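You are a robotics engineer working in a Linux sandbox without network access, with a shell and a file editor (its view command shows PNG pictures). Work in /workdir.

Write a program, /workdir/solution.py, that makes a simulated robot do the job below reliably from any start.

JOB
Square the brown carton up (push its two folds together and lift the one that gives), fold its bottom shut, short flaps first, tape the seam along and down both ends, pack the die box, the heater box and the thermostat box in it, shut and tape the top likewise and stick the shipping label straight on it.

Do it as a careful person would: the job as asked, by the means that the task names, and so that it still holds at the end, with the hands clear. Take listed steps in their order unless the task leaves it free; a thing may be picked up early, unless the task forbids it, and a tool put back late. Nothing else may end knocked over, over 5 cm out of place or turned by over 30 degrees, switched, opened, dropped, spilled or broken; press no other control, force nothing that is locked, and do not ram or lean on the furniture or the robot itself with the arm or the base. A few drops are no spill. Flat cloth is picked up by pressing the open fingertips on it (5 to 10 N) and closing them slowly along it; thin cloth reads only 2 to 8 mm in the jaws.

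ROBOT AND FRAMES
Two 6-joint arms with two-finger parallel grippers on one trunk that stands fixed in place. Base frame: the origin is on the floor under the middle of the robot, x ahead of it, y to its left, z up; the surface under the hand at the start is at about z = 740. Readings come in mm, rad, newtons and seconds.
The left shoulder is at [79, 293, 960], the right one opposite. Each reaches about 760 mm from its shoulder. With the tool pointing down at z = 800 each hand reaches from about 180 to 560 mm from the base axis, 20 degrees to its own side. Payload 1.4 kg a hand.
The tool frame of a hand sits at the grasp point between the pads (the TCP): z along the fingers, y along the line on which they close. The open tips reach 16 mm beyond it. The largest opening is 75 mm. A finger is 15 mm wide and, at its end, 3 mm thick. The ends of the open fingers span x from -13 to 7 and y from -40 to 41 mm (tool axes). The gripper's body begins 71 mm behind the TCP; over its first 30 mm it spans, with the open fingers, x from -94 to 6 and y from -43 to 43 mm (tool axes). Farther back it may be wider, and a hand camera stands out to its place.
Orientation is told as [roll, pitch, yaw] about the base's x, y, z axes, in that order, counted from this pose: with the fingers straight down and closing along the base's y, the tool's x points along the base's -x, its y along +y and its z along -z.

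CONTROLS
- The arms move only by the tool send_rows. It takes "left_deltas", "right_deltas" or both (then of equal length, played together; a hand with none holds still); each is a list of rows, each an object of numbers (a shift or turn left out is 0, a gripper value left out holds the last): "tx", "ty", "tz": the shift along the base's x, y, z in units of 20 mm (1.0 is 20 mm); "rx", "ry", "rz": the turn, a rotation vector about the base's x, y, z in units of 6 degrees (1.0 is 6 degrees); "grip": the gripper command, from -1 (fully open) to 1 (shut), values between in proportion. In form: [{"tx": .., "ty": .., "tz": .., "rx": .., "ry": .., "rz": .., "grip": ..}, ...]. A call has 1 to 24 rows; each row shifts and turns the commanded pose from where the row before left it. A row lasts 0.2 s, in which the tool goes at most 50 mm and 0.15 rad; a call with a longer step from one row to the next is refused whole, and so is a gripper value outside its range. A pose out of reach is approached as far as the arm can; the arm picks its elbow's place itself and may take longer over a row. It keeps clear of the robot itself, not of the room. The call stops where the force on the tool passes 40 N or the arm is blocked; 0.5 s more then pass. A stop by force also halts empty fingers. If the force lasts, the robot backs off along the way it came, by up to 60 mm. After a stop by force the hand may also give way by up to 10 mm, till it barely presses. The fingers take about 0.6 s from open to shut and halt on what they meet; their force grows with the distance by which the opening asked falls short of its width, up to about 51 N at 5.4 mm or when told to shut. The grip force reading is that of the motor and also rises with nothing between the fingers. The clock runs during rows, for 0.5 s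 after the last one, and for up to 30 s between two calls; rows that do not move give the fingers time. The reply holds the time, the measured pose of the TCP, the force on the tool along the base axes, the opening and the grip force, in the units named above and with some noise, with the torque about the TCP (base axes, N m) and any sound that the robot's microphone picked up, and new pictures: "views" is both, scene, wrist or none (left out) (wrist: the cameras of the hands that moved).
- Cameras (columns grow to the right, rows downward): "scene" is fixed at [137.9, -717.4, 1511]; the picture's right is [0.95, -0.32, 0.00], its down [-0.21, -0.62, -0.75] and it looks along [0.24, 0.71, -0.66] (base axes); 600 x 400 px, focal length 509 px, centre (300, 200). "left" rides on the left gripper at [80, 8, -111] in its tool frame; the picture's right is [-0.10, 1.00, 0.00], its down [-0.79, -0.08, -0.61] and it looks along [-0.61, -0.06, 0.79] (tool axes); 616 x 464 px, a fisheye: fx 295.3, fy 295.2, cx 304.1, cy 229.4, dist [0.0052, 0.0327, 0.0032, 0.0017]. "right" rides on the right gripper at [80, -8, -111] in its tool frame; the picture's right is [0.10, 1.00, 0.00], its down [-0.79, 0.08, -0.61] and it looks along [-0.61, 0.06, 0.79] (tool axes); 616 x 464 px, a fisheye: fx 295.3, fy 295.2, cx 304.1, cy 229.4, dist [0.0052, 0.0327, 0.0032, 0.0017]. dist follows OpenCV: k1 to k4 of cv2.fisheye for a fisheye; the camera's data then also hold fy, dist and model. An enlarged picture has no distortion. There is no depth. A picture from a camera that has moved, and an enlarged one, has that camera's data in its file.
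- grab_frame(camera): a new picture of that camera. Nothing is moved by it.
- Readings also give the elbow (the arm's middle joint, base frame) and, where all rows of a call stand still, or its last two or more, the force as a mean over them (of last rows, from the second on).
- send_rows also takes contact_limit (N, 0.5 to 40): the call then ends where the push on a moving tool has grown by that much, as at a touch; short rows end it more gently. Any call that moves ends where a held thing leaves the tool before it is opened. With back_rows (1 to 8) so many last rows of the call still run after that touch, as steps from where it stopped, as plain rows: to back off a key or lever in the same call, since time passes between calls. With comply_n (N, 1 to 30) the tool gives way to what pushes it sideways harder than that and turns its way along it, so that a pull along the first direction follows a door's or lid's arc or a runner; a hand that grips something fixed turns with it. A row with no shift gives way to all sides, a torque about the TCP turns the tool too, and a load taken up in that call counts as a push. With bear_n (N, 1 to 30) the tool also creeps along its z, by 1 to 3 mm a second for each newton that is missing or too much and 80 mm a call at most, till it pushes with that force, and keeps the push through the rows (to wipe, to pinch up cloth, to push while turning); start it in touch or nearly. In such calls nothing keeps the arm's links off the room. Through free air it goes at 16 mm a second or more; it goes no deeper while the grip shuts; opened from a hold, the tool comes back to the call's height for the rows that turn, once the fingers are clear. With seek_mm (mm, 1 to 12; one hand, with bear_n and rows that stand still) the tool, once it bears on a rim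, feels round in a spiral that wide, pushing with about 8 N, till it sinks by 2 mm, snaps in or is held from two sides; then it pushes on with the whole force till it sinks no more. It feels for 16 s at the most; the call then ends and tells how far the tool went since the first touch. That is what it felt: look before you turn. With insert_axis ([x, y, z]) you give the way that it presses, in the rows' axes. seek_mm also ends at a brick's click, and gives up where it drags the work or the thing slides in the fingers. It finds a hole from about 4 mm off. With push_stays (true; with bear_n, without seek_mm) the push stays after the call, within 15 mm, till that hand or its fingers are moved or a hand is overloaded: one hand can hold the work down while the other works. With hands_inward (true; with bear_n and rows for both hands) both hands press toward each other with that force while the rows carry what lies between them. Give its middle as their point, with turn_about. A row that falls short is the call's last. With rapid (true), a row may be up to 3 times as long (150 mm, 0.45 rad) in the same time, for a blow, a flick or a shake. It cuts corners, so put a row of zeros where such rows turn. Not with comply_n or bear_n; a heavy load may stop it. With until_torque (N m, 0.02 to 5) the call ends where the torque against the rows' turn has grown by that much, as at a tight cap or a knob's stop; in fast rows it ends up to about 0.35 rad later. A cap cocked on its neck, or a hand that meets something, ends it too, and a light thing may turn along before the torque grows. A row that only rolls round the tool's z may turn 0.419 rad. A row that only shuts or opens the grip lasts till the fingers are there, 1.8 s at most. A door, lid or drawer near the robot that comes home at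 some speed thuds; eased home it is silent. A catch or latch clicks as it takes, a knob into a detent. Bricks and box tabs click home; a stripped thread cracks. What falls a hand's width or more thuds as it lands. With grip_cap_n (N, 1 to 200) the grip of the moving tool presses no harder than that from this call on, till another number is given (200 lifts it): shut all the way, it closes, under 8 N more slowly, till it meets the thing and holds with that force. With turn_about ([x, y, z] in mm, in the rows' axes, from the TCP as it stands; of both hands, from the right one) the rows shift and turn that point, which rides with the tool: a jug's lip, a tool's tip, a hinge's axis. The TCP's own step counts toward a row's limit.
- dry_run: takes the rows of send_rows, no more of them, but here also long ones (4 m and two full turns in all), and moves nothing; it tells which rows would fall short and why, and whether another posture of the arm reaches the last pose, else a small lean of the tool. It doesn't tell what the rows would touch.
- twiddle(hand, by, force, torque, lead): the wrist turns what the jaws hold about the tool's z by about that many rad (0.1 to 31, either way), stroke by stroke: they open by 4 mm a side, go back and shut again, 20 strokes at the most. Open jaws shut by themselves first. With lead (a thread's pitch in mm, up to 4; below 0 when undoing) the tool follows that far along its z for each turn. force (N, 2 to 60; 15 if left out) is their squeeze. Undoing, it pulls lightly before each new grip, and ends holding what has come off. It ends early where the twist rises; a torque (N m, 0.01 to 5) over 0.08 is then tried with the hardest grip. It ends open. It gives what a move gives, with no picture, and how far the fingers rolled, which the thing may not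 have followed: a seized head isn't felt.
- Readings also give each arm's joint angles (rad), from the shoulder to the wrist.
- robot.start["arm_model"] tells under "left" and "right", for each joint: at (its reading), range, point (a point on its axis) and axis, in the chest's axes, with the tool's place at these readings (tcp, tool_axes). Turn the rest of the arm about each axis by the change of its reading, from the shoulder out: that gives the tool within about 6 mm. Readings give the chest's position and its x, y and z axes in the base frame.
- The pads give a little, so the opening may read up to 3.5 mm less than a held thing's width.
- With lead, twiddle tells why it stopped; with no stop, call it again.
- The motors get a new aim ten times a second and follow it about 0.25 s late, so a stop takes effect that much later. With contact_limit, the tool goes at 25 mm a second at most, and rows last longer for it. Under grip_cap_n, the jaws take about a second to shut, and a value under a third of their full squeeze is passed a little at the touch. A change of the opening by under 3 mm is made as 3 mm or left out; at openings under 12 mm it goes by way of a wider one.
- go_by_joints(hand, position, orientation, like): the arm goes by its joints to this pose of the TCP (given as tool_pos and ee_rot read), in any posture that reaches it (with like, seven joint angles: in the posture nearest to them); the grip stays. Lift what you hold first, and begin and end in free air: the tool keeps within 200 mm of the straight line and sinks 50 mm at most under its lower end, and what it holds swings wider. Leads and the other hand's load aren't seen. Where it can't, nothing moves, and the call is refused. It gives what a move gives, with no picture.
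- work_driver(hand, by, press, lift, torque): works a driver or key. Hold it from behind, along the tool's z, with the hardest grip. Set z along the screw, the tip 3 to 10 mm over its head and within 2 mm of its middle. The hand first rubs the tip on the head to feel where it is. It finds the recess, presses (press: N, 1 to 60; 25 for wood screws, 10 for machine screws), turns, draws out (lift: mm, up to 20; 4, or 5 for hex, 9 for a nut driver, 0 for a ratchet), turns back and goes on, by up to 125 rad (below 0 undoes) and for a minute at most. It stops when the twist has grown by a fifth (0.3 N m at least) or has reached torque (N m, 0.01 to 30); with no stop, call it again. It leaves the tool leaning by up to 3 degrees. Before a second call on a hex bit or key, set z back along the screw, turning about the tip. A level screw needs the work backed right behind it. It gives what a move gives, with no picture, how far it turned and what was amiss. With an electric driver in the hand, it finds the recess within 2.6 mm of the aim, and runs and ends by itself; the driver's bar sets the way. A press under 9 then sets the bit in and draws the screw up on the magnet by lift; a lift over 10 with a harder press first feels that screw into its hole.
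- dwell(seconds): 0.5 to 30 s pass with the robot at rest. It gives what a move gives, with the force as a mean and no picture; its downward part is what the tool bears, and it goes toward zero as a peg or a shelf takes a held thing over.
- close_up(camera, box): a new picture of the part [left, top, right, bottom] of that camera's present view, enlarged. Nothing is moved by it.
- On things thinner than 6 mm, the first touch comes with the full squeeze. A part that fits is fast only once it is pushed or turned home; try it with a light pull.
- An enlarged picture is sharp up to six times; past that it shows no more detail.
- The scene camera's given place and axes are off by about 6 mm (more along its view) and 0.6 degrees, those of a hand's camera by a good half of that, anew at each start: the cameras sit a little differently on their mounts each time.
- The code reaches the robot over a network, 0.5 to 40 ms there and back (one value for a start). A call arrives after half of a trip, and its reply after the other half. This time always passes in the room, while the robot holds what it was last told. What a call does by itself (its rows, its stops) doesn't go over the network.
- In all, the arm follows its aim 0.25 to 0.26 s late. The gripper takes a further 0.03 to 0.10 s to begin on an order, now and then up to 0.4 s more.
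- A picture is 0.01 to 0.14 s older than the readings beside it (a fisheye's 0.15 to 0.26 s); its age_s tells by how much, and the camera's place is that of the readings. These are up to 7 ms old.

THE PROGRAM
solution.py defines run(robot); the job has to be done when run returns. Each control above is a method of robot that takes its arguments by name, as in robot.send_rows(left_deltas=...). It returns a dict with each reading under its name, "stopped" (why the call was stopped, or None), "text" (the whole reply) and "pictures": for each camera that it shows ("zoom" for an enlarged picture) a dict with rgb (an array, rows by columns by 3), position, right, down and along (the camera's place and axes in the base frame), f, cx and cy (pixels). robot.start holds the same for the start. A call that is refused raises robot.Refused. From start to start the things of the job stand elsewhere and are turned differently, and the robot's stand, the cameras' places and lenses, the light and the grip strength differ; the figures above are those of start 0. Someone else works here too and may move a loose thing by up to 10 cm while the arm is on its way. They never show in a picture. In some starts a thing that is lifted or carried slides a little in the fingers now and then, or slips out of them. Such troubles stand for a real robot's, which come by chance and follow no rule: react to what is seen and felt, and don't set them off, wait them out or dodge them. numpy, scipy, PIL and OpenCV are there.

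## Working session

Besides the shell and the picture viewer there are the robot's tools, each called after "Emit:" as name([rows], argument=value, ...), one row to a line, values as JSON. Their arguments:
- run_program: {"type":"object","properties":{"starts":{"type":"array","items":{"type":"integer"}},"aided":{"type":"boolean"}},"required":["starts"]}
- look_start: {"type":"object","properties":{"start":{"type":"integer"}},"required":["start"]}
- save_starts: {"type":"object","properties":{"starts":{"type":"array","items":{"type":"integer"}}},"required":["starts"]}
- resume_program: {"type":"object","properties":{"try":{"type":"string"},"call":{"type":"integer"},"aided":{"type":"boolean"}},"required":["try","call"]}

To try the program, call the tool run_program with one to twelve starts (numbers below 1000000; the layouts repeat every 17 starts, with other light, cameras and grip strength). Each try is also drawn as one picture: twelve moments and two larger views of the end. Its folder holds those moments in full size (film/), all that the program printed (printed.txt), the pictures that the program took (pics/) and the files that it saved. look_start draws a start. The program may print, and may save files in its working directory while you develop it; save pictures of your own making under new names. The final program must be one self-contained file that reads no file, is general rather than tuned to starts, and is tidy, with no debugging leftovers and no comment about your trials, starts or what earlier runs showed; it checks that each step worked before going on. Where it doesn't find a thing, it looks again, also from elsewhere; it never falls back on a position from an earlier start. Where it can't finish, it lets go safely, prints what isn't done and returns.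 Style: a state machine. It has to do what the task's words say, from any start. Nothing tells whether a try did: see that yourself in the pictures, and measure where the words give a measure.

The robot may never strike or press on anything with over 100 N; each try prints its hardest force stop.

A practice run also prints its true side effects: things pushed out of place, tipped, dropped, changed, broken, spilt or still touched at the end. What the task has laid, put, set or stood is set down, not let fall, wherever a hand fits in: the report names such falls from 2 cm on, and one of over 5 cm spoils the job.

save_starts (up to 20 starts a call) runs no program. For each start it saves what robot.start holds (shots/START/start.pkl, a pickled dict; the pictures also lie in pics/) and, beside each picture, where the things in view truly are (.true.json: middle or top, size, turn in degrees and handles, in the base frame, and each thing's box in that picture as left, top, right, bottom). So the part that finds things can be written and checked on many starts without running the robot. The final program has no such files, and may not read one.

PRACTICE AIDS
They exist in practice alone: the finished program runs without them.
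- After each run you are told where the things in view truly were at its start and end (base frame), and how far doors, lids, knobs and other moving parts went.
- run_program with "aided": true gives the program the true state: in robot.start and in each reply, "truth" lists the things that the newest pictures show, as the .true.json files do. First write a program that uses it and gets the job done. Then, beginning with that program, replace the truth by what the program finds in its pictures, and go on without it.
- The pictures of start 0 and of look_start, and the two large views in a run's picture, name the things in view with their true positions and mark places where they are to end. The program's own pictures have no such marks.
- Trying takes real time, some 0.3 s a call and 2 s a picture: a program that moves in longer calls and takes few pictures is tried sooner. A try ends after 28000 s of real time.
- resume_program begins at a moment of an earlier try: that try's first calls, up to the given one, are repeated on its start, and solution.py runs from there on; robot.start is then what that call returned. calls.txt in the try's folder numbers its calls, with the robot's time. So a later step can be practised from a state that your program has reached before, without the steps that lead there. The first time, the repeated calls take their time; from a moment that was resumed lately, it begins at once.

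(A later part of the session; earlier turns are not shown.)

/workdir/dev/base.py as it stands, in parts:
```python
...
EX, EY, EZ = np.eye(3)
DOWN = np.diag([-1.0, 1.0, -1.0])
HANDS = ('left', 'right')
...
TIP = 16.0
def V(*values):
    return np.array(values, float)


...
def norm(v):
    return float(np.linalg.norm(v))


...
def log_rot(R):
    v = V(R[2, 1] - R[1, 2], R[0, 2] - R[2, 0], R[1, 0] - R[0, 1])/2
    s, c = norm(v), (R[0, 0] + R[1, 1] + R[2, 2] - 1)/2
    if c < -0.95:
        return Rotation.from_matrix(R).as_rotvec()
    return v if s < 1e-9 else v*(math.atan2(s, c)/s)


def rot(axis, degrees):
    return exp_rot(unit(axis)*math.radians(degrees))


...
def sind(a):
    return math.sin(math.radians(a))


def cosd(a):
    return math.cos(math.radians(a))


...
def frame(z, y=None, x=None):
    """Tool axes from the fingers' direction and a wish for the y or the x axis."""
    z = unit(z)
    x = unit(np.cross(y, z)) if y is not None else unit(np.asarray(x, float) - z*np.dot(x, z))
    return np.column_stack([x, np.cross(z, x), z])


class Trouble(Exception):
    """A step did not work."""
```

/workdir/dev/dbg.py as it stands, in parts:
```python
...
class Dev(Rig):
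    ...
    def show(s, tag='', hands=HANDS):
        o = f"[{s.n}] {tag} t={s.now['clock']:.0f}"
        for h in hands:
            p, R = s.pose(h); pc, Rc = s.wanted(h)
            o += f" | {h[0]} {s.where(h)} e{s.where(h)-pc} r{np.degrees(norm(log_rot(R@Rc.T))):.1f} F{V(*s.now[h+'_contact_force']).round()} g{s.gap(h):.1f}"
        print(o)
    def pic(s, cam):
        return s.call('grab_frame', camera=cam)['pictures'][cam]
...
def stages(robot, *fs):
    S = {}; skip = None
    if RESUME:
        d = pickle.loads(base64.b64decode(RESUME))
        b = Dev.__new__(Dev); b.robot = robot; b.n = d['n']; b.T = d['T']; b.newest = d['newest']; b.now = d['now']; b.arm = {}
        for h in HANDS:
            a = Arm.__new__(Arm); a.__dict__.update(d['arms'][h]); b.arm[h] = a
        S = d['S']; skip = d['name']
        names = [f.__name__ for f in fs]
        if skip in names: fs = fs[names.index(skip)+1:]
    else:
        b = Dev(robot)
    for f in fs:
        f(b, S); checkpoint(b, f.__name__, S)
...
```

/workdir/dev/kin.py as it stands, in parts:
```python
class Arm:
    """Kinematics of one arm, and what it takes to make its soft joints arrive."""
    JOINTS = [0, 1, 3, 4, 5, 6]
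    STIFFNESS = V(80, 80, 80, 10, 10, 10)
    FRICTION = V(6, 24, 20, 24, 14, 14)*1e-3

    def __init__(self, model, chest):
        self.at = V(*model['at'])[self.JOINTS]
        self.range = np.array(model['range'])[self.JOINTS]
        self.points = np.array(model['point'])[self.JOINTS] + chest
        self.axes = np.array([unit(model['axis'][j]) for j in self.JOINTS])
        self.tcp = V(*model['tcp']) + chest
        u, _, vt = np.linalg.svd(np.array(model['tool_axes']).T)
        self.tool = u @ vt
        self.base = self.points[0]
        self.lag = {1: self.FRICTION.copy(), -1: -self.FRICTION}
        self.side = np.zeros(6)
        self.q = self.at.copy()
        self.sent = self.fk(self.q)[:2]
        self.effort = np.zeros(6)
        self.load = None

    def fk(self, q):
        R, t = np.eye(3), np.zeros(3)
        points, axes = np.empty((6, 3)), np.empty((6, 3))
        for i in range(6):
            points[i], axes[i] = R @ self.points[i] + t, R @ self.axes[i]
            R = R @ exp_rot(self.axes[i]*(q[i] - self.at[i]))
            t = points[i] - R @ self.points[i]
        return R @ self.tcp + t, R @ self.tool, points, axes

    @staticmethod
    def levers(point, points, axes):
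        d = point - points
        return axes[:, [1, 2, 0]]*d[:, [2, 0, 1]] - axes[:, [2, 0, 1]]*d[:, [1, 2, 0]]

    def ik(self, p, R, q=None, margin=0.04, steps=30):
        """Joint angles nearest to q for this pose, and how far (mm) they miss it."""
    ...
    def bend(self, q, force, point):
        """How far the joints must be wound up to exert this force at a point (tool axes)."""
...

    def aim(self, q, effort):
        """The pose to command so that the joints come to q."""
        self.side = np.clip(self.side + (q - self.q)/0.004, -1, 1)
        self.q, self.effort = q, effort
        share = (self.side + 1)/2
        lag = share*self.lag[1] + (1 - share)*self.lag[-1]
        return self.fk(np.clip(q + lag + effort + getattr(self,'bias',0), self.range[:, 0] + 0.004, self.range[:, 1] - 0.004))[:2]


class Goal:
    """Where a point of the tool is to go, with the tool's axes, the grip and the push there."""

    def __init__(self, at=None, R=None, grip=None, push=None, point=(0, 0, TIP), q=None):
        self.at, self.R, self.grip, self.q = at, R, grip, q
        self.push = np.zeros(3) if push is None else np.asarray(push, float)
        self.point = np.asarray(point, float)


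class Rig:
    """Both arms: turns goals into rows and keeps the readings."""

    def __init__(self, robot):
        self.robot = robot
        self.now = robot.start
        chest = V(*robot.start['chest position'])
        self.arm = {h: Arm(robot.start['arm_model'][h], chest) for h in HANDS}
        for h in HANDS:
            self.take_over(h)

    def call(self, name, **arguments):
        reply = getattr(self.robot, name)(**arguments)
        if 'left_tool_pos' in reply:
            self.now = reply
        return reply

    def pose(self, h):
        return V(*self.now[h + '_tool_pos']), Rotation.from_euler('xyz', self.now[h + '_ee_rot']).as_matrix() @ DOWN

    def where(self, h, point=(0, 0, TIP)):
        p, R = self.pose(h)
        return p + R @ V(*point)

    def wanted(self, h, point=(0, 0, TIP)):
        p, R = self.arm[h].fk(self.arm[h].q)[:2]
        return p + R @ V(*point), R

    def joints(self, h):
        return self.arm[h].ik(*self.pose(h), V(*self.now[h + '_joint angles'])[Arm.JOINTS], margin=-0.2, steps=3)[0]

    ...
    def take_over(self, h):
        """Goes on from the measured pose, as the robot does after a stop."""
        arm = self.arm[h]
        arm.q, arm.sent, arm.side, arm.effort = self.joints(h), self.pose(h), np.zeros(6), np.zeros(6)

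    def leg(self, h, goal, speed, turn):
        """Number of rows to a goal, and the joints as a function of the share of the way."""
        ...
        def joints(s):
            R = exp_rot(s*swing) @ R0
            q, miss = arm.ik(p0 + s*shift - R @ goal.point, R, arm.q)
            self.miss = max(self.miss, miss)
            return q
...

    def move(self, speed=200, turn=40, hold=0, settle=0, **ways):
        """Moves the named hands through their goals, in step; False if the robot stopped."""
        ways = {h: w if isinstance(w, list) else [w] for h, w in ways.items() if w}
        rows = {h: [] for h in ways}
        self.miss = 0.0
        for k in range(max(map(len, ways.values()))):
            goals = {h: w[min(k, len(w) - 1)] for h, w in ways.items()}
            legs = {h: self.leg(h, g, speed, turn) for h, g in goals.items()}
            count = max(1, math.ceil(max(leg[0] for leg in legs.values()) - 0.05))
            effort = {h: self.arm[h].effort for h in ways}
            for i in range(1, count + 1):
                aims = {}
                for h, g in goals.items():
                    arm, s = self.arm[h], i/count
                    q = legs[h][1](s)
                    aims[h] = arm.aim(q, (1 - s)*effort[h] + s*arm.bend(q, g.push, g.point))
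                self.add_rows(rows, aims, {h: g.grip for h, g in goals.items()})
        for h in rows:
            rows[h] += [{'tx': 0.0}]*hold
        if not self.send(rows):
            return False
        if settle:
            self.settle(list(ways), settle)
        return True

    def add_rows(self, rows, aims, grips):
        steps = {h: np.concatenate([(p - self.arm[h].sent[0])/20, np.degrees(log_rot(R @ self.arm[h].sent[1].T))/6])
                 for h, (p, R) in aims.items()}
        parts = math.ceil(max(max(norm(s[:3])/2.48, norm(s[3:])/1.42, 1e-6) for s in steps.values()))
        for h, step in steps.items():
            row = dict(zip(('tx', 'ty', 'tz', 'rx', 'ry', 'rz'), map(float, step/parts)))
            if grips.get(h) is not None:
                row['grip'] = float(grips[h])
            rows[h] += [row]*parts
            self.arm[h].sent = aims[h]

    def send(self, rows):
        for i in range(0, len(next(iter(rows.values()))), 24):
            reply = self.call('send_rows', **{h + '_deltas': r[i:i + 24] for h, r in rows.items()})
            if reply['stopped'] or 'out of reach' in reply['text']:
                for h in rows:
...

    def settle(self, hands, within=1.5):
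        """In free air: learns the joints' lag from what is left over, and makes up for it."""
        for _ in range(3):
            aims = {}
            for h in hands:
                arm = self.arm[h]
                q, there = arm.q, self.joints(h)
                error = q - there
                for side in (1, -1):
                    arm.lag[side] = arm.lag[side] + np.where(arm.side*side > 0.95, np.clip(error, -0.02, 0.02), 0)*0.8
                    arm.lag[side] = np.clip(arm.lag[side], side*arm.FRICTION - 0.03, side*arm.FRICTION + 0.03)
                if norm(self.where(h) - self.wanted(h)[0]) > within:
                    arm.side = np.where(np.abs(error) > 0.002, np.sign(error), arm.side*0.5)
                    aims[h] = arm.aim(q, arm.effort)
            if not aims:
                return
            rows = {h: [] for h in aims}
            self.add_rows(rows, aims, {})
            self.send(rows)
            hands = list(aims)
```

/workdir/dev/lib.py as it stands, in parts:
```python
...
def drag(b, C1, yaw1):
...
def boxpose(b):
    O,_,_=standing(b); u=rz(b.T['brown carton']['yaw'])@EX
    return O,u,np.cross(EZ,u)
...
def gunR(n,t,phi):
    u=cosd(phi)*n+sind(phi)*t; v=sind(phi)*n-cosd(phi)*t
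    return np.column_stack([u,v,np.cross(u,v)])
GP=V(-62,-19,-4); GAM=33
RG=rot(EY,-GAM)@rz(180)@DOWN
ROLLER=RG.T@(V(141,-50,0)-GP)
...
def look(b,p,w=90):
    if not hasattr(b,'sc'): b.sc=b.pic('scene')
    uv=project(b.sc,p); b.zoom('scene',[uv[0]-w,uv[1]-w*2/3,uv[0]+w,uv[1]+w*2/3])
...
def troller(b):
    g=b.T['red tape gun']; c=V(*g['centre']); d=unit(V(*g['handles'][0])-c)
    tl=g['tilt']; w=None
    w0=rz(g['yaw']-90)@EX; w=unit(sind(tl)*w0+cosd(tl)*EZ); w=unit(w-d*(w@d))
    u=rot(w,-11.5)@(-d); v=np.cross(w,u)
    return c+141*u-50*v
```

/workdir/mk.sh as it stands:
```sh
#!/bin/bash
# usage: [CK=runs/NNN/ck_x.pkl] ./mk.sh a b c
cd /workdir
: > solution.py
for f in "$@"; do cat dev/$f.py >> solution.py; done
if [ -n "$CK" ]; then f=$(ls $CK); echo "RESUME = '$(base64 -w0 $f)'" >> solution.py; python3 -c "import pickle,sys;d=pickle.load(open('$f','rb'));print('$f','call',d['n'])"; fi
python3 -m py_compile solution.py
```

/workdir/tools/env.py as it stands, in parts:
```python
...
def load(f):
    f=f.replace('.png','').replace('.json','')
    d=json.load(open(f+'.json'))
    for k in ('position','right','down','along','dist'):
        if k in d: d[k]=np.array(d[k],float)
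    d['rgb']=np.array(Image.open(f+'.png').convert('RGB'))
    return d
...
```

View /workdir/start0/pics/000_scene.png

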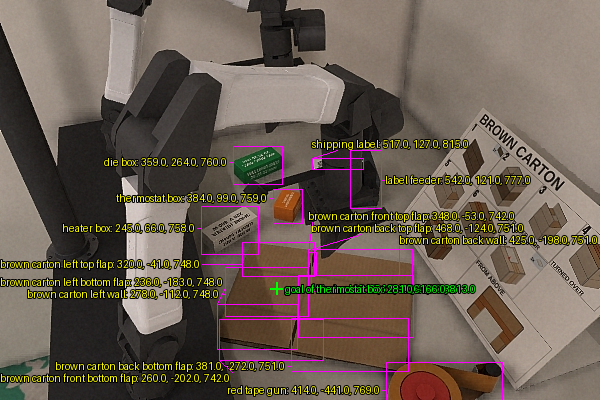

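```bash
cd /workdir; cat tools/aik.py tools/env.py tools/crop.py; ls runs | tail -8; ls runs/047_start7 runs/047_start7/pics; cat runs/047_start7/printed.txt | tail -40
```

```text
exec(open('/workdir/tools/env.py').read())
np.set_printoptions(precision=1,suppress=True,linewidth=220)
LO=np.array([-2.583,-1.536,0.035,-1.536,0.035,-2.059]); HI=np.array([3.019,2.059,3.054,1.536,3.107,2.059])
def aik(h,p,R):
    """p TCP; returns q, margin(deg; negative if infeasible), W, elbow, w4"""
    s=1 if h=='left' else -1
    x,z=R[:,0],R[:,2]
    W=p-166.35*z-44*x
    base=V(60,300*s,960)
    az=math.atan2(W[1]-base[1],W[0]-base[0]); r=V(math.cos(az),math.sin(az),0); l=V(-r[1],r[0],0)
    q5=math.acos(np.clip(-s*(z@l),-1,1)); P=math.atan2(z@r,z[2])
    if P<-1.0: P+=2*math.pi
    d=math.sin(P)*r+math.cos(P)*EZ; k=math.cos(P)*r-math.sin(P)*EZ
    w4=W-74*d; a=(w4-base)@r-20; b=w4[2]-base[2]
    L1,L2,off=264.0,math.hypot(60,245),math.atan2(60,245)
    c=(a*a+b*b-L1*L1-L2*L2)/(2*L1*L2)
    e=math.acos(np.clip(c,-1,1))
    q2=math.atan2(a,b)-math.atan2(L2*math.sin(e),L1+L2*math.cos(e)); q3=e+off
    q6=-s*math.atan2(np.cross(k,x)@z,k@x)
    q=V(-s*az,q2,q3,P-q2-q3,q5,q6)
    m=np.degrees(np.minimum(q-LO,HI-q)); 
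    m[2]=min(m[2],math.degrees(e)-15) if c<1 else -(math.hypot(a,b)-L1-L2)-15
    el=base+20*r+L1*(math.sin(q2)*r+math.cos(q2)*EZ)
    return q,m,W,el,w4
def hand_spheres(gap=75):
    """(centre in tool axes, radius)"""
    S=[]
    for s in (1,-1):
        for z,x0,x1,t in ((13,-4,3,3),(0,-10,2,5),(-15,-20,0,8),(-30,-32,-2,10),(-48,-60,-5,13)):
            for x in (x0,x1): S.append((x,s*(gap/2+t),z,t))
    for x in (-80,-44,-8):
        for y in (-29,29): S.append((x,y,-82,15))
    S+= [(-44,0,-110,30),(-44,0,-140,32),(-44,0,-166,45),(88,0,-125,18),(50,0,-120,10),(20,0,-115,10)]
    S=np.array(S,float); return S[:,:3],S[:,3]
def lowest(h,p,R,gap=75):
    C,r=hand_spheres(gap); q,m,W,el,w4=aik(h,p,R)
    return min(((p+C@R.T)[:,2]-r).min(), w4[2]-45)
def gunR(n,t,phi):
    u=cosd(phi)*n+sind(phi)*t; v=sind(phi)*n-cosd(phi)*t
    return np.column_stack([u,v,np.cross(u,v)])
def gunpose(roller,t,phi,gam,rev=False,gp=V(-62,-19,-4)):
    G=gunR(-EZ,t,phi); Rg=rot(EY,-gam)@(rz(180)@DOWN if rev else DOWN)
    return roller+G@(gp-V(141,-50,0)),G@Rg
import pickle, sys
sys.path.insert(0,'/workdir')
exec(open('/workdir/dev/base.py').read()); exec(open('/workdir/dev/kin.py').read())
st=pickle.load(open('/workdir/shots/0/start.pkl','rb'))
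ARM={h:Arm(st['arm_model'][h],V(*st['chest position'])) for h in ('left','right')}
exec(open('/workdir/dev/cam.py').read())
import json
from PIL import Image, ImageDraw
def load(f):
    f=f.replace('.png','').replace('.json','')
    d=json.load(open(f+'.json'))
    for k in ('position','right','down','along','dist'):
        if k in d: d[k]=np.array(d[k],float)
    d['rgb']=np.array(Image.open(f+'.png').convert('RGB'))
    return d
def truth(s):
    th={}
    for c in ['scene','left','right']:
        for t in json.load(open(f'/workdir/shots/{s}/pics/000_{c}.true.json'))['things']:
            th[t['name'].replace('brown carton ','')]=t
    return th
def grid(im,x0,y0,step,sy=1,every=20):
    im=Image.fromarray(im); d=ImageDraw.Draw(im,'RGBA')
    for x in range(int(np.ceil(x0/every))*every,int(x0+im.width*step),every):
        d.line([((x-x0)/step,0),((x-x0)/step,im.height)],fill=(0,255,255,70)); d.text(((x-x0)/step+1,0),str(x),fill=(255,255,0))
    for k in range(-50,50):
        y=k*every; r=(y-y0)*sy/step
        if 0<=r<im.height: d.line([(0,r),(im.width,r)],fill=(0,255,255,70)); d.text((0,r),str(y),fill=(255,255,0))
    return np.array(im)
#!/usr/bin/env python3
import sys,glob
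from PIL import Image, ImageDraw
# usage: crop.py run cols width l,t,r,b idx...   (idx: python indices into the run's non-start pictures, or a:b)
run=glob.glob(f'/workdir/runs/{sys.argv[1]}*')[0]; cols=int(sys.argv[2]); w=int(sys.argv[3]); box=None if sys.argv[4]=='-' else [int(v) for v in sys.argv[4].split(',')]
fs=[f for f in sorted(glob.glob(run+'/pics/*.png')) if '/000_' not in f]; sel=[]
for a in sys.argv[5:]:
    if ':' in a: sel+=fs[slice(*[int(x) if x else None for x in a.split(':')])]
    else: sel.append(fs[int(a)])
ims=[Image.open(f).convert('RGB') for f in sel]
ims=[i.crop(box) if box and 'scene' in f else i for i,f in zip(ims,sel)]
ims=[i.resize((w,int(i.height*w/i.width)),Image.LANCZOS) for i in ims]
h=max(i.height for i in ims); rows=(len(ims)+cols-1)//cols
W=Image.new('RGB',(cols*w,rows*h))
for k,(i,f) in enumerate(zip(ims,sel)):
    d=ImageDraw.Draw(i); d.rectangle([0,0,70,12],fill=(0,0,0)); d.text((2,0),f.split('/')[-1][:-4],fill=(255,255,0)); W.paste(i,((k%cols)*w,(k//cols)*h))
W.save('/tmp/m.png')
040_start7
041_start7
042_start7
043_start7
044_start7
045_start7
046_start7
047_start7
runs/047_start7:
calls.txt
ck_rules.pkl
film
film.png
pics
printed.txt
solution.py

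runs/047_start7/pics:
332_left.json
332_left.png
334_scene.json
334_scene.png
335_zoom.json
335_zoom.png
337_zoom.json
337_zoom.png
341_left.json
341_left.png
344_left.json
344_left.png
346_left.json
346_left.png
349_zoom.json
349_zoom.png
[283] want 70 40 -30 roller [74.1  5.9 36.2] rot [0.2 1.1 0. ] F [-1. -1. -6.] true [79.6  3.2 32.4]
[286] want 60 70 -30 roller [58.3  3.  70.2] rot [ 0.1 -0.7  0.9] F [-2. -0. -7.] true [66.1  0.1 66.1]
[289] TEXT ['heard: snap']
[289] want -40 40 -30 roller [-41.9  -3.5  38.5] rot [ 0.6 -0.2 -0.6] F [-1.  0. -3.]
[290] want -40 22 -30 roller [-39.2   1.6  42. ] rot [-2.2 -1.4  0.7] F [ 1.  2. -2.] true [-31.6  -6.2  37.1]
[292] TEXT ['heard: rip']
[292] want -40 12 -30 roller [-32.8  -5.3  13.1] rot [-0.   0.2  0.8] F [-0. -0.  2.]
[293] TEXT ['heard: rip']
[293] want -70 12 -30 roller [-83.6  17.8  12.3] rot [-1.2 -0.9 -0.2] F [-2. -0.  1.] true [-80.   10.8  12.3]
[295] want -98 12 -30 roller [-102.3    6.8   11.5] rot [-0.5 -0.6  0.3] F [-3.  0.  1.] true [-96.7   1.7  11.9]
[297] want -98 45 -30 roller [-88.3 -14.4  31.2] rot [2.3 2.1 0.1] F [-3.  0. -6.]
[298] TEXT ['heard: snap']
[298] want 0 60 -30 roller [ 10.4 -16.6  59.4] rot [ 0.8  1.1 -0.4] F [ 2. -0. -3.] true [ 16.7 -19.   56.2]
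== CK rules call 299
```

```bash
cd /workdir; cat > dev/e24.py <<'EOF'
def rules(b,S): pass
def logs(b,S):
    O,u,v=boxpose(b); T=O+53*EZ; t=-u; L=[]
    rng=np.random.default_rng(1)
    def rec(tag):
        d={'tag':tag,'t':b.now['clock']}
        for h in HANDS:
            a=b.arm[h]; cmd=a.ik(*a.sent,a.q,margin=-0.2)[0]
            d[h]=dict(want=a.q.copy(),cmd=cmd,q=b.joints(h),raw=V(*b.now[h+'_joint angles']),effort=a.effort.copy(),side=a.side.copy(),F=b.now[h+'_contact_force'],T=b.now[h+'_ft_torque'])
        L.append(d)
    for h in HANDS: b.arm[h].bias=np.zeros(6)
    rec('0')
    b.move(right=Goal(T-120*t+80*EZ,gunR(-EZ,t,-20)@RG,point=ROLLER),left=Goal(V(400,230,950),rot(EY,-25)@DOWN),speed=100); rec('a')
    for k in range(4):
        b.call('dwell',seconds=(0.5,1,3,8)[k]); rec('dwell')
    q0={h:b.arm[h].q.copy() for h in HANDS}
    for k in range(36):
        amp=(0.06,0.02,0.008)[k%3]
        for h in HANDS:
            q0[h]=q0[h]
        ways={h:Goal(q=(q0[h] if k%3==0 else b.arm[h].q)+rng.choice([-1,1],6)*amp*rng.uniform(0.6,1,6)) for h in HANDS}
        b.move(turn=12,**ways); rec(f'm{amp}')
        if k%6==5: b.call('dwell',seconds=2); rec('dwell')
    pickle.dump(L,open('log.pkl','wb'))
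def run(robot): stages(robot,rules,logs)
EOF
CK=runs/047*/ck_rules.pkl ./mk.sh base kin cam dbg lib e24
```

```text
runs/047_start7/ck_rules.pkl call 299
```

Emit:
resume_program(try="047_start7", call=299, aided=true)

```text
start 7: the program ran to its end; ended at 395 s after 47 calls; force stops 0; side effects: sc gun is still touched; picture: runs/048_start7/film.png
truly, at the start (base frame, mm): brown carton middle [395.0, -84.0, 742.0], turned -103.0 degrees; die box middle [309.0, 111.0, 760.0], turned -2.0 degrees; brown carton inside top [351.0, -74.0, 813.0], turned -103.0 degrees; heater box middle [246.0, 216.0, 758.0], turned -96.0 degrees; thermostat box middle [367.0, 236.0, 759.0], turned -125.0 degrees; shipping label middle [493.0, 194.0, 815.0], turned -114.0 degrees; label feeder middle [517.0, 184.0, 777.0], turned -114.0 degrees; brown carton left bottom flap middle [321.0, -36.0, 748.0], turned to 0.0 degrees (shut 90.0, open 0.0); brown carton front bottom flap middle [310.0, -65.0, 742.0], turned to 0.0 degrees (shut 90.0, open 0.0); brown carton left wall middle [401.0, -55.0, 748.0], turned to 2.0 degrees (shut 90.0, open 0.0); brown carton back bottom flap middle [280.0, -201.0, 751.0], turned to 0.0 degrees (shut 90.0, open 0.0); brown carton back wall middle [364.0, -220.0, 751.0], turned to 178.0 degrees (shut 90.0, open 0.0); brown carton left top flap middle [482.0, -73.0, 748.0], turned to 0.0 degrees (shut 90.0, open 0.0); brown carton front top flap middle [479.0, -103.0, 742.0], turned to 0.0 degrees (shut 90.0, open 0.0); brown carton back top flap middle [448.0, -239.0, 751.0], turned to 0.0 degrees (shut 90.0, open 0.0); leaflet middle [675.0, -159.0, 873.0], turned -77.0 degrees
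truly, at the end (base frame, mm): brown carton middle [377.0, -176.0, 861.0], turned -24.0 degrees; die box middle [309.0, 111.0, 760.0], turned -2.0 degrees; brown carton inside top [407.0, -111.0, 906.0], turned -24.0 degrees; heater box middle [246.0, 216.0, 758.0], turned -96.0 degrees; thermostat box middle [367.0, 236.0, 759.0], turned -125.0 degrees; shipping label middle [493.0, 194.0, 815.0], turned -114.0 degrees; red tape gun middle [536.0, -184.0, 1126.0], turned -34.0 degrees; label feeder middle [517.0, 184.0, 777.0], turned -114.0 degrees; brown carton back wall middle [442.0, -48.0, 861.0], turned to 92.8 degrees (shut 90.0, open 0.0); brown carton right bottom flap middle [471.0, -138.0, 908.0], turned to 90.0 degrees (shut 90.0, open 0.0); brown carton back bottom flap middle [428.0, -81.0, 912.0], turned to 90.3 degrees (shut 90.0, open 0.0); brown carton left wall middle [317.0, -70.0, 861.0], turned to 87.2 degrees (shut 90.0, open 0.0); brown carton front bottom flap middle [392.0, -144.0, 912.0], turned to 90.3 degrees (shut 90.0, open 0.0); brown carton left bottom flap middle [349.0, -86.0, 908.0], turned to 90.0 degrees (shut 90.0, open 0.0); brown carton back top flap middle [442.0, -49.0, 775.0], turned to 1.9 degrees (shut 90.0, open 0.0); brown carton left top flap middle [317.0, -70.0, 779.0], turned to 0.0 degrees (shut 90.0, open 0.0)
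truly, parts that move: brown carton left bottom flap turns from 90 (shut) to 0 (open) degrees: 0 at the start, 0 to 90 on the way, 90 at the end; brown carton front bottom flap turns from 90 (shut) to 0 (open) degrees: 0 at the start, 0 to 90.3 on the way, 90.3 at the end; brown carton left wall turns from 90 (shut) to 0 (open) degrees: 2 at the start, 2 to 87.2 on the way, 87.2 at the end; brown carton back bottom flap turns from 90 (shut) to 0 (open) degrees: 0 at the start, 0 to 90.3 on the way, 90.3 at the end; brown carton back wall turns from 90 (shut) to 0 (open) degrees: 178 at the start, 92.8 to 178 on the way, 92.8 at the end; brown carton left top flap turns from 90 (shut) to 0 (open) degrees: 0 at the start, 0 to 0 on the way, 0 at the end; brown carton front top flap turns from 90 (shut) to 0 (open) degrees: 0 at the start, 0 to 0 on the way, 0 at the end; brown carton back top flap turns from 90 (shut) to 0 (open) degrees: 0 at the start, 0 to 3.4 on the way, 1.9 at the end
== CK logs call 346
```

```bash
cd /workdir; cat > /tmp/a.py <<'EOF'
import pickle,numpy as np
np.set_printoptions(precision=0,suppress=True,linewidth=220)
L=pickle.load(open('/workdir/runs/048_start7/log.pkl','rb'))
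for h in ('right','left'):
    print(h)
    prev=None
    for d in L:
        x=d[h]
        dq=(x['q']-prev) if prev is not None else 0*x['q']; prev=x['q']
        f=lambda a:' '.join(f'{1e3*v:5.0f}' for v in a)
        print(f"{d['tag']:7s} dq {f(dq)} | e {f(x['cmd']-x['q']-x['effort'])} | err {f(x['q']-x['want'])}")
EOF
python3 /tmp/a.py
```

```text
right
0       dq     0    -0     0     0     0    -0 | e     2   -27    17     1    37     5 | err    -2   -33    -1    54    -1    12
a       dq  -462   627  -771   354  -460  -179 | e   -10     9   -22    13   -27   -22 | err     6    38   -19    36     4   -11
dwell   dq     0    -1     0    13    -9    -2 | e   -10     9   -22     0   -18   -19 | err     6    37   -19    49    -4   -13
dwell   dq    -0     1    -2     1    -0    -0 | e   -10     8   -20    -1   -18   -19 | err     6    38   -21    51    -5   -13
dwell   dq    -0     1    -3     1    -0    -1 | e    -9     7   -17    -2   -18   -19 | err     5    39   -24    52    -5   -14
dwell   dq     0    -0    -1    -2     1     1 | e   -10     7   -17    -0   -19   -19 | err     6    39   -24    50    -4   -13
m0.06   dq   -44   -90    48    42    40    62 | e   -10   -34    24     4    24    11 | err     6     4   -20    45    -3     3
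m0.02   dq    21    -7    27   -22   -12    22 | e     2   -40    14   -55   -25     8 | err    11    11   -10    42     3     5
m0.008  dq     4    28    10     2    -4     6 | e     3    10    10     8    13    10 | err     9    31    -7    37    -6     4
m0.06   dq   -22   125  -149    43    22  -130 | e   -11     2    -8    -7    18   -26 | err     6    44   -33    56     3    -6
m0.02   dq   -18   -40    39     7    14   -13 | e   -11   -46    16    -1    19   -28 | err     7    17   -13    50     2    -5
m0.008  dq    -6    19    -3    12    -3    -8 | e   -13     6    27    -7   -20   -26 | err     8    29   -23    57     6    -7
dwell   dq    -2     6    -1     3    -3    -3 | e   -10     0    28   -10   -17   -23 | err     6    35   -24    59     3    -9
m0.06   dq    21  -137   -24   -63   -11    40 | e     2   -29   -17   -44   -15     6 | err    10    -0   -24    30    -7     8
m0.02   dq    15    55    36    28   -13    10 | e     5     7     4     7   -16     9 | err     8    39    -0    42    -6     5
m0.008  dq     8     6     6   -12     4    11 | e     2     7     4   -47    19     6 | err    10    39    -0    38    -8     7
m0.06   dq    72   -48    68   -18    25   -31 | e     2   -34     7   -38    24   -28 | err    10     5    -4    25    -3    -5
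m0.02   dq   -16    46   -13    26    24    27 | e   -13    13   -37    15    15     7 | err     9    33    -5    35     5     7
m0.008  dq    -5   -27   -14    20     6   -13 | e   -13   -42   -29     2    16   -26 | err     9    14   -12    48     5     0
dwell   dq    -0   -11   -10    10     0    -5 | e   -13   -31   -19    -8    16   -21 | err     8     3   -22    58     5    -5
m0.06   dq    13   108    38  -145  -130   -26 | e     3    14    10   -46   -25   -27 | err     9    32    -7    32     3    -6
m0.02   dq    14    13   -23   -17    10   -10 | e     3    14   -29   -45    25   -28 | err     9    32   -12    32    -4    -4
m0.008  dq     7    16   -29     1    13   -17 | e     4     3    -6   -54    19   -17 | err     9    43   -36    41     2   -15
m0.06   dq  -115  -139    33    37    75    35 | e    -8   -42    25    -9    22    13 | err     4    13   -22    59    -1     1
m0.02   dq    21    39    -4   -41    17   -17 | e     2    11   -32   -47    20   -32 | err    11    36    -9    33     1    -0
m0.008  dq     5     7   -20     2   -10    -3 | e     2     9   -18    -2   -21     3 | err    11    38   -23    30    -2    -8
dwell   dq     1     0    -0    -1    -2     1 | e     1     8   -17    -2   -19     2 | err    12    38   -24    30    -4    -7
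m0.06   dq   -21   -44   -69    33   -89   128 | e   -17   -33   -18    -3   -32    13 | err    13     3   -23    52    10     0
m0.02   dq    15    48   -12    12    10   -14 | e    -2    11   -21     3    17   -32 | err    15    35   -20    47     4    -1
m0.008  dq    -5    10     4    -3     6    13 | e   -14     8    17   -50   -23     9 | err    15    38   -22    51    15     4
m0.06   dq    -3    58   142   -48    70   -96 | e   -15    18    -7   -31    11   -31 | err    13    28    11    18    10    -2
m0.02   dq    14   -20    -1     1    13    18 | e     0   -52    13   -45    15     9 | err    13    23   -10    32     6     4
m0.008  dq     5    -8     3   -15    -7    14 | e     0    19   -33   -35   -15     2 | err    12     8     0    21     5    11
dwell   dq     1     1    -2    -1    -2     1 | e    -0    19   -31   -34   -13     1 | err    13     9    -2    20     3    12
m0.06   dq    80    32   -27   154    -3   -31 | e    -0    12   -25    12   -13   -31 | err    13    34   -16    38     1    -2
m0.02   dq    16   -47    18    24   -25   -23 | e    -2   -36    16     5   -18   -26 | err    15     7   -13    44    -5    -7
m0.008  dq     4    -0    -2     2     1    -9 | e     2   -42   -19   -40    18   -24 | err    11    13    -9    51    -9    -8
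m0.06   dq  -135    45   -13   -65     5    27 | e    -9    18   -28   -34    -4     7 | err     5    28   -14    21    -1     6
m0.02   dq   -17   -29    16    35   -10    18 | e   -12   -46    16    11   -27     8 | err     7    17   -12    39     4     6
m0.008  dq     4    28   -11    18   -15   -21 | e     2     8   -25     0   -17   -22 | err     6    37   -16    49    -6    -8
dwell   dq     0     2    -3     3    -1    -2 | e     2     6   -21    -2   -15   -20 | err     6    38   -19    52    -7   -10
m0.06   dq   115  -137    -0   -35    26    96 | e    -0   -28   -32   -40    27    11 | err    13    -1    -9    26    -6     3
m0.02   dq    14    57    21   -17   -13   -20 | e     2    10     7   -38   -22   -30 | err    11    37    -3    25    -0    -3
m0.008  dq    -7     3     9     2     3    -1 | e   -15    13     5    13    16     8 | err    11    34    -2    21    -4   -10
m0.06   dq   -99    72   -35   -69   -71   -87 | e    -9     9   -19   -51   -28   -26 | err     4    37   -22    38     6    -7
m0.02   dq   -12   -34   -16   -19    19   -18 | e   -14   -45   -16   -47    13   -27 | err    10    16   -24    33     7    -6
m0.008  dq    -8     5   -11    14    -1    10 | e   -12    10   -13    -7   -19     7 | err     8    15   -28    41    11    -2
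dwell   dq    -0     3    -6     5     0    -1 | e   -12     7    -7   -13   -19     8 | err     8    18   -34    47    12    -3
left
0       dq     0     0     0     0     0    -0 | e   -10    38   -90    93   -52   -55 | err     1   -25    41   -64    16    11
a       dq   -65  -461   335   348   990  1025 | e   -12   -17   -61    54    10     4 | err     2     5    11   -26    -4   -20
dwell   dq    -1    -1     2    11    10    19 | e   -11   -16   -63    43     0   -15 | err     2     4    13   -14     6    -1
dwell   dq    -0     1    -2     1    -0    -0 | e   -10   -17   -61    42     0   -14 | err     1     5    11   -13     6    -2
dwell   dq    -0     0    -3     1     1     1 | e   -10   -17   -58    40    -0   -15 | err     1     5     8   -12     6    -1
dwell   dq    -1    -1    -3    -0     1     0 | e    -9   -16   -55    40    -1   -16 | err    -0     4     5   -12     7    -0
m0.06   dq   -58    56    49    51   -46   -47 | e   -10    -4   -18    46   -43   -45 | err     0    16     8   -17     8     1
m0.02   dq     7   -18    18    -6   -21     7 | e     5   -43   -17     1   -39    -8 | err    -7    14     7    -3     4    -8
m0.008  dq    -2    -8     7    -2     3     4 | e    -3   -42   -16    35    -7   -45 | err    -3    13     6   -12     1     3
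m0.06   dq    -4   -95  -125   -71    26    83 | e    -9   -26   -52    -5     1   -10 | err     0    -3     2     3     5    -6
m0.02   dq   -14    29    25   -19    15    17 | e    -8     4   -18    -4     5   -10 | err    -2     8     8     2     1    -6
m0.008  dq    -4     4     6   -11    11     2 | e    -9     6   -18     2     0   -40 | err    -0     6     8    -4     6     2
dwell   dq    -0     1     1    -1     1    -0 | e    -8     6   -19     3    -0   -39 | err    -1     7     9    -5     7     2
m0.06   dq   108    75   -30     9   -30  -105 | e     3     7   -61    39   -41   -49 | err    -4     6    11   -10     6     5
m0.02   dq    -6   -18   -17    -9   -18   -24 | e   -14   -31   -61    -3   -41   -44 | err     4     2    11     0     6     0
m0.008  dq     3     2    -3     0     2    -5 | e    -3     7   -63    35    -5   -45 | err     0    -2    13    -7     2     1
m0.06   dq   -76    32   123   100   109   112 | e    -7    -6   -11    41     6    -5 | err    -2    19     1   -13     0   -11
m0.02   dq    12    13    15   -11    17    -5 | e     7    -7   -11     2     4   -47 | err    -9    19     1    -4     3     3
m0.008  dq    11   -11    -0   -12    -3     2 | e     2   -41   -51     6   -37   -19 | err    -4    16     8    -9     7    -2
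dwell   dq     1    -4    -1    -1    -1     0 | e     2   -38   -51     7   -37   -19 | err    -4    12     7    -9     6    -2
m0.06   dq    67  -102    -3   -48  -113    -2 | e     2   -29   -61     2   -43   -29 | err    -4     0    11    -4     8    -1
m0.02   dq   -14    29   -18     4   -21     7 | e   -10     3   -56    42   -37    -9 | err     0    10     6   -14     2    -7
m0.008  dq   -11    -1     1     6   -13    -3 | e    -5   -26   -27    42   -30   -34 | err    -4    14     2   -13    -5    -4
m0.06   dq    29   -40   -76   -28    29   -76 | e     6   -23   -66     2     1   -49 | err    -7    -6    16    -4     5     5
m0.02   dq    -4    28    11     9    27   -17 | e   -10     3   -17    41    -6   -46 | err     0     9     7   -12    12     2
m0.008  dq    -4     1     0     1     1    -0 | e   -11     9   -57     6    -2   -18 | err     2     4    14    -4     8    -4
dwell   dq    -1    -0    -1    -1     1     1 | e   -10     9   -56     8    -3   -19 | err     1     4    13    -5     9    -3
m0.06   dq   -77   -23    -7    -2   -28    95 | e   -11   -20   -69    35   -41    -4 | err     1    -9    19   -12     5   -12
m0.02   dq   -19    -5     2     0   -24    -4 | e    -8   -31   -15    -4   -35   -43 | err    -1     2     5     2     0    -1
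m0.008  dq     6     6    13   -11    -7     1 | e     0    11   -21     1   -35   -15 | err    -3     0    11    -3    -1    -7
m0.06   dq   -10   116    73    91   130   -83 | e   -10    -3   -20    43    -1   -47 | err     1    15    10   -14     8     3
m0.02   dq   -13    14   -19   -11   -12   -20 | e   -11     3   -61     6   -45   -45 | err     2    10    11    -9     9     1
m0.008  dq     4    -1    -4    -7     2    -0 | e    -2   -43   -27     6    -8   -17 | err    -1    16     2    -8     5    -6
dwell   dq     0    -1     1    -2     1     2 | e    -2   -42   -28     8    -9   -19 | err    -1    15     3   -10     6    -4
m0.06   dq     9  -146   -74    20   -89    88 | e     6   -22   -65    41   -37    -4 | err    -8    -7    15   -12     2   -12
m0.02   dq    -7   -14   -12    19   -16    -2 | e   -12   -23   -67    38   -41   -42 | err     3    -6    17    -9     6    -2
m0.008  dq     1     7     1     5     4     2 | e    -2    12   -24    41     2   -10 | err    -2    -5    11   -12     3    -7
m0.06   dq     7    36   101   -89   108   -77 | e     6     2   -17    -5     2   -50 | err    -8    11     6     3     4     6
m0.02   dq    -6   -17    14   -19    20   -20 | e   -14   -38   -17    -1    -3   -48 | err     5     9     7    -1    10     4
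m0.008  dq   -10   -16    -0   -11   -10    -3 | e   -11   -29   -55     4   -37   -19 | err     1    -0    13    -6     7    -4
dwell   dq    -0    -1    -1    -1    -0    -1 | e   -10   -28   -54     5   -36   -18 | err     1    -1    12    -7     6    -6
m0.06   dq   120   134   -18   104  -106   106 | e     3    -1   -58    49   -41    -8 | err    -5    13     8   -20     5    -8
m0.02   dq    -7   -18   -19    -0   -17   -11 | e   -10   -36   -58     2   -36   -41 | err     1     7     8    -4     1    -3
m0.008  dq     6     1    -3   -10    14     5 | e    -5     3   -61     5    -3   -15 | err     1     2    11    -7     7    -5
m0.06   dq    -6    -1    15   -68    12    24 | e    -8   -13   -16    -0     4   -13 | err     0     4     6    -2     2    -3
m0.02   dq    10    24   -13     5   -12    19 | e     4     0   -56    38   -42   -13 | err    -6    12     6   -10     6    -3
m0.008  dq    -4    -1     4     4   -16     4 | e    -3   -40   -15    40   -32   -11 | err    -4    18     2   -11    -3    -5
dwell   dq     0    -1     2     1    -0     1 | e    -4   -39   -16    38   -32   -12 | err    -4    17     3   -10    -3    -4
```

```bash
cd /workdir; cp dev/kin.py dev/kin_old.py; python3 - <<'EOF'
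s=open('dev/kin.py').read()
s=s.replace("FRICTION = V(6, 24, 20, 24, 14, 14)*1e-3","FRICTION = V(6, 21, 19, 21, 17, 17)*1e-3")
s=s.replace("""        self.lag = {1: self.FRICTION.copy(), -1: -self.FRICTION}
        self.side = np.zeros(6)
        self.q = self.at.copy()
        self.sent = self.fk(self.q)[:2]
        self.effort = np.zeros(6)
        self.load = None
""","""        self.load = None
        self.sag, self.drag = np.zeros(6), self.FRICTION.copy()
        self.doubt = np.array([np.diag([10e-3, 0.3*f])**2 for f in self.FRICTION])
        self.rest(self.at)

    def rest(self, q):
        \"\"\"Takes these joint angles as both wanted and commanded.\"\"\"
        self.q, self.believed, self.seen, self.command = (np.array(q) for _ in range(4))
        self.side, self.effort, self.trim = np.zeros(6), np.zeros(6), np.zeros(6)
        self.sent = self.fk(self.q)[:2]
""")
a=s.index("    def aim(self, q, effort):"); b=s.index("class Goal:")
s=s[:a]+'''    def aim(self, q, effort):
        """The pose to command so that the joints come to q."""
        self.side = np.clip(self.side + (q - self.believed)/0.004, -1, 1)
        self.q = self.believed = q
        self.effort = effort
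        self.command = np.clip(q + self.sag + self.side*self.drag + effort, self.range[:, 0] + 0.004, self.range[:, 1] - 0.004)
        return self.fk(self.command)[:2]

    def observe(self, q):
        """In free air: learns each joint's sag and friction (a Kalman filter) from where it came to rest."""
        moved, wound = q - self.seen, self.command - q - self.effort
        for j in range(6):
            P = self.doubt[j] + np.diag([2e-3 + 0.01*min(1.0, norm(moved)), 3e-4])**2
            if abs(self.side[j]) > 0.95 and moved[j]*self.side[j] > 0.006:
                H = V(1, np.sign(self.side[j]))
                gain = P @ H/(H @ P @ H + 4e-3**2)
                step = gain*np.clip(wound[j] - self.sag[j] - H[1]*self.drag[j], -0.04, 0.04)
                self.sag[j] += step[0]
                self.drag[j] = np.clip(self.drag[j] + step[1], 0.4*self.FRICTION[j], 2*self.FRICTION[j])
                P = P - np.outer(gain, H @ P)
            self.doubt[j] = P
        self.sag = np.clip(self.sag, wound - 1.2*self.drag, wound + 1.2*self.drag)
        self.side = np.clip((wound - self.sag)/self.drag, -1, 1)
        self.believed = self.seen = q

    def steer(self, q, normals, point, gain):
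        """In touch: winds the joints up against the error that lies across these directions."""
        error = self.q - q
        if len(normals):
            p, R, points, axes = self.fk(self.q)
            N = self.levers(p + R @ point, points, axes) @ np.array(normals).T
            give = N/self.STIFFNESS[:, None]
            error = error - give @ np.linalg.solve(N.T @ give, N.T @ error)
        self.trim = self.trim + gain*error
        self.seen = q


'''+s[b:]
a=s.index("class Goal:"); b=s.index("class Rig:")
s=s[:a]+'''class Goal:
    """Where a point of the tool is to go, with the tool's axes, the grip and the push there."""

    def __init__(self, at=None, R=None, grip=None, push=None, point=(0, 0, TIP), q=None):
        self.at, self.R, self.grip, self.q = at, R, grip, q
        self.touch = push is not None
        self.push = np.zeros(3) if push is None else np.asarray(push, float)
        self.point = np.asarray(point, float)


'''+s[b:]
s=s.replace("""        arm = self.arm[h]
        arm.q, arm.sent, arm.side, arm.effort = self.joints(h), self.pose(h), np.zeros(6), np.zeros(6)
""","""        self.arm[h].rest(self.joints(h))
        self.arm[h].sent = self.pose(h)
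""")
a=s.index("    def move(self, speed"); b=s.index("    def add_rows(")
s=s[:a]+'''    def move(self, speed=200, turn=40, hold=0, settle=0, **ways):
        """Moves the named hands through their goals, in step; False if the robot stopped."""
        ways = {h: w if isinstance(w, list) else [w] for h, w in ways.items() if w}
        rows = {h: [] for h in ways}
        self.miss = 0.0
        last = max(map(len, ways.values())) - 1
        for k in range(last + 1):
            goals = {h: w[min(k, len(w) - 1)] for h, w in ways.items()}
            legs = {h: self.leg(h, g, speed, turn) for h, g in goals.items()}
            length = max(leg[0] for leg in legs.values())
            head, tail = [0.5]*(k == 0 and length > 1.5), [0.6, 0.25]*(k == last)
            steps = head + [1.0]*max(k < last, math.ceil(length - sum(head + tail) - 0.05)) + tail
            effort = {h: self.arm[h].effort for h in ways}
            for h, g in goals.items():
                if not g.touch:
                    self.arm[h].trim = np.zeros(6)
            for s in np.cumsum(steps)/sum(steps):
                aims = {}
                for h, g in goals.items():
                    arm, q = self.arm[h], legs[h][1](s)
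                    aims[h] = arm.aim(q, (1 - s)*effort[h] + s*(arm.bend(q, g.push, g.point) + arm.trim))
                self.add_rows(rows, aims, {h: g.grip for h, g in goals.items()})
        for h in rows:
            rows[h] += [{'tx': 0.0}]*hold
        if not self.send(rows):
            return False
        free = [h for h, g in goals.items() if not g.touch]
        for h in goals:
            if h in free:
                self.arm[h].observe(self.joints(h))
            else:
                self.arm[h].seen = self.joints(h)
        for _ in range(3*bool(settle)):
            off = {h: Goal(point=goals[h].point) for h in free
                   if norm(self.where(h, goals[h].point) - self.wanted(h, goals[h].point)[0]) > settle}
            if not off or not self.move(**off):
                break
        return True

    def steer(self, h, normals=(), point=(0, 0, TIP), gain=0.6):
        self.arm[h].steer(self.joints(h), normals, V(*point), gain)

'''+s[b:]
a=s.index("    def settle(self, hands")
s=s[:a].rstrip()+'\n'
open('dev/kin.py','w').write(s)
d=open('dev/dbg.py').read()
d=d.replace("""b.arm[h] = a
""","""b.arm[h] = a
            if not hasattr(a,'sag'):
                a.sag=np.zeros(6); a.drag=a.FRICTION.copy(); a.doubt=np.array([np.diag([20e-3, 0.3*f])**2 for f in a.FRICTION])
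                a.command=a.ik(*a.sent,a.q,margin=-0.2)[0]; a.believed=a.seen=b.joints(h); a.trim=np.zeros(6)
                if np.abs(a.effort).max()<1e-6 or a.load is not None: a.observe(a.seen)
""")
open('dev/dbg.py','w').write(d)
EOF
cat > dev/e25.py <<'EOF'
def rules(b,S): pass
def up(b,S):
    b.arm['right'].load=(2.4,RG.T@(V(30,0,0)-GP))
    b.pic('scene'); O,u,v=boxpose(b); T=O+53*EZ; t=-u
    def go(a,z,push=None,phi=-15,see=0,fix=None,lat=0,**kw):
        ok=b.move(right=Goal(T+a*t+z*EZ+lat*v,gunR(-EZ,t,phi)@RG,push=push,point=ROLLER),**kw)
        d=b.where('right',ROLLER)-T; R=b.pose('right')[1]@(gunR(-EZ,t,phi)@RG).T; r=np.degrees(log_rot(R))
        o=f'[{b.n}] want {a} {z} {phi} roller {V(d@t,d@v,d[2])} rot {V(r@t,r@v,r[2])} F {V(*b.now["right_contact_force"]).round()}'
        if see:
            look(b,T-90*t-20*EZ,75)
            if 'red tape gun' in [x['name'] for x in b.newest]: d=troller(b)-T; o+=f' true {V(d@t,d@v,d[2])}'
            if 'brown carton' in b.T: d=boxpose(b)[0]-O; o+=f' carton {V(d@t,d@v)}'
        print(o)
        if fix is not None: b.steer('right',fix,ROLLER)
        if not ok: raise Trouble('stop')
    go(-140,40,speed=80); go(-140,40); go(-140,-40,speed=60); go(-130,-40,see=1,lat=3); go(-130,-40,lat=3)
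    R=frame(sind(35)*u-cosd(35)*EZ,y=v)
    b.move(left=[Goal(T+60*t+100*v+70*EZ,R,-0.85),Goal(T+50*t+40*EZ,R,-0.85)],settle=2); b.show('over',['left'])
    b.move(left=Goal(T+50*t+2*EZ,push=-2*EZ),speed=50); b.move(left=Goal(push=-10*EZ),hold=2); b.show('firm',['left'])
    for F in (0.5,2,4):
        go(-116,-40,F*t,speed=30,lat=3); go(-116,-28,F*t,speed=30,lat=3,fix=[t]); go(-116,-40,F*t,speed=30,see=1,lat=3,fix=[t])
    go(-130,-40,phi=10,speed=30,lat=3,settle=3)
    for F in (0.5,2,4):
        go(-116,-40,F*t,phi=10,speed=30,lat=3); go(-116,-28,F*t,phi=10,speed=30,lat=3,fix=[t]); go(-116,-40,F*t,phi=10,speed=30,see=1,lat=3,fix=[t])
    go(-116,0,4*t,phi=10,speed=30,lat=3); go(-130,20,phi=10,speed=30,lat=3); go(-60,80,phi=0,speed=80,see=1)
def run(robot): stages(robot,rules,up)
EOF
CK=runs/047*/ck_rules.pkl ./mk.sh base kin cam dbg lib e25
```

```text
runs/047_start7/ck_rules.pkl call 299
```

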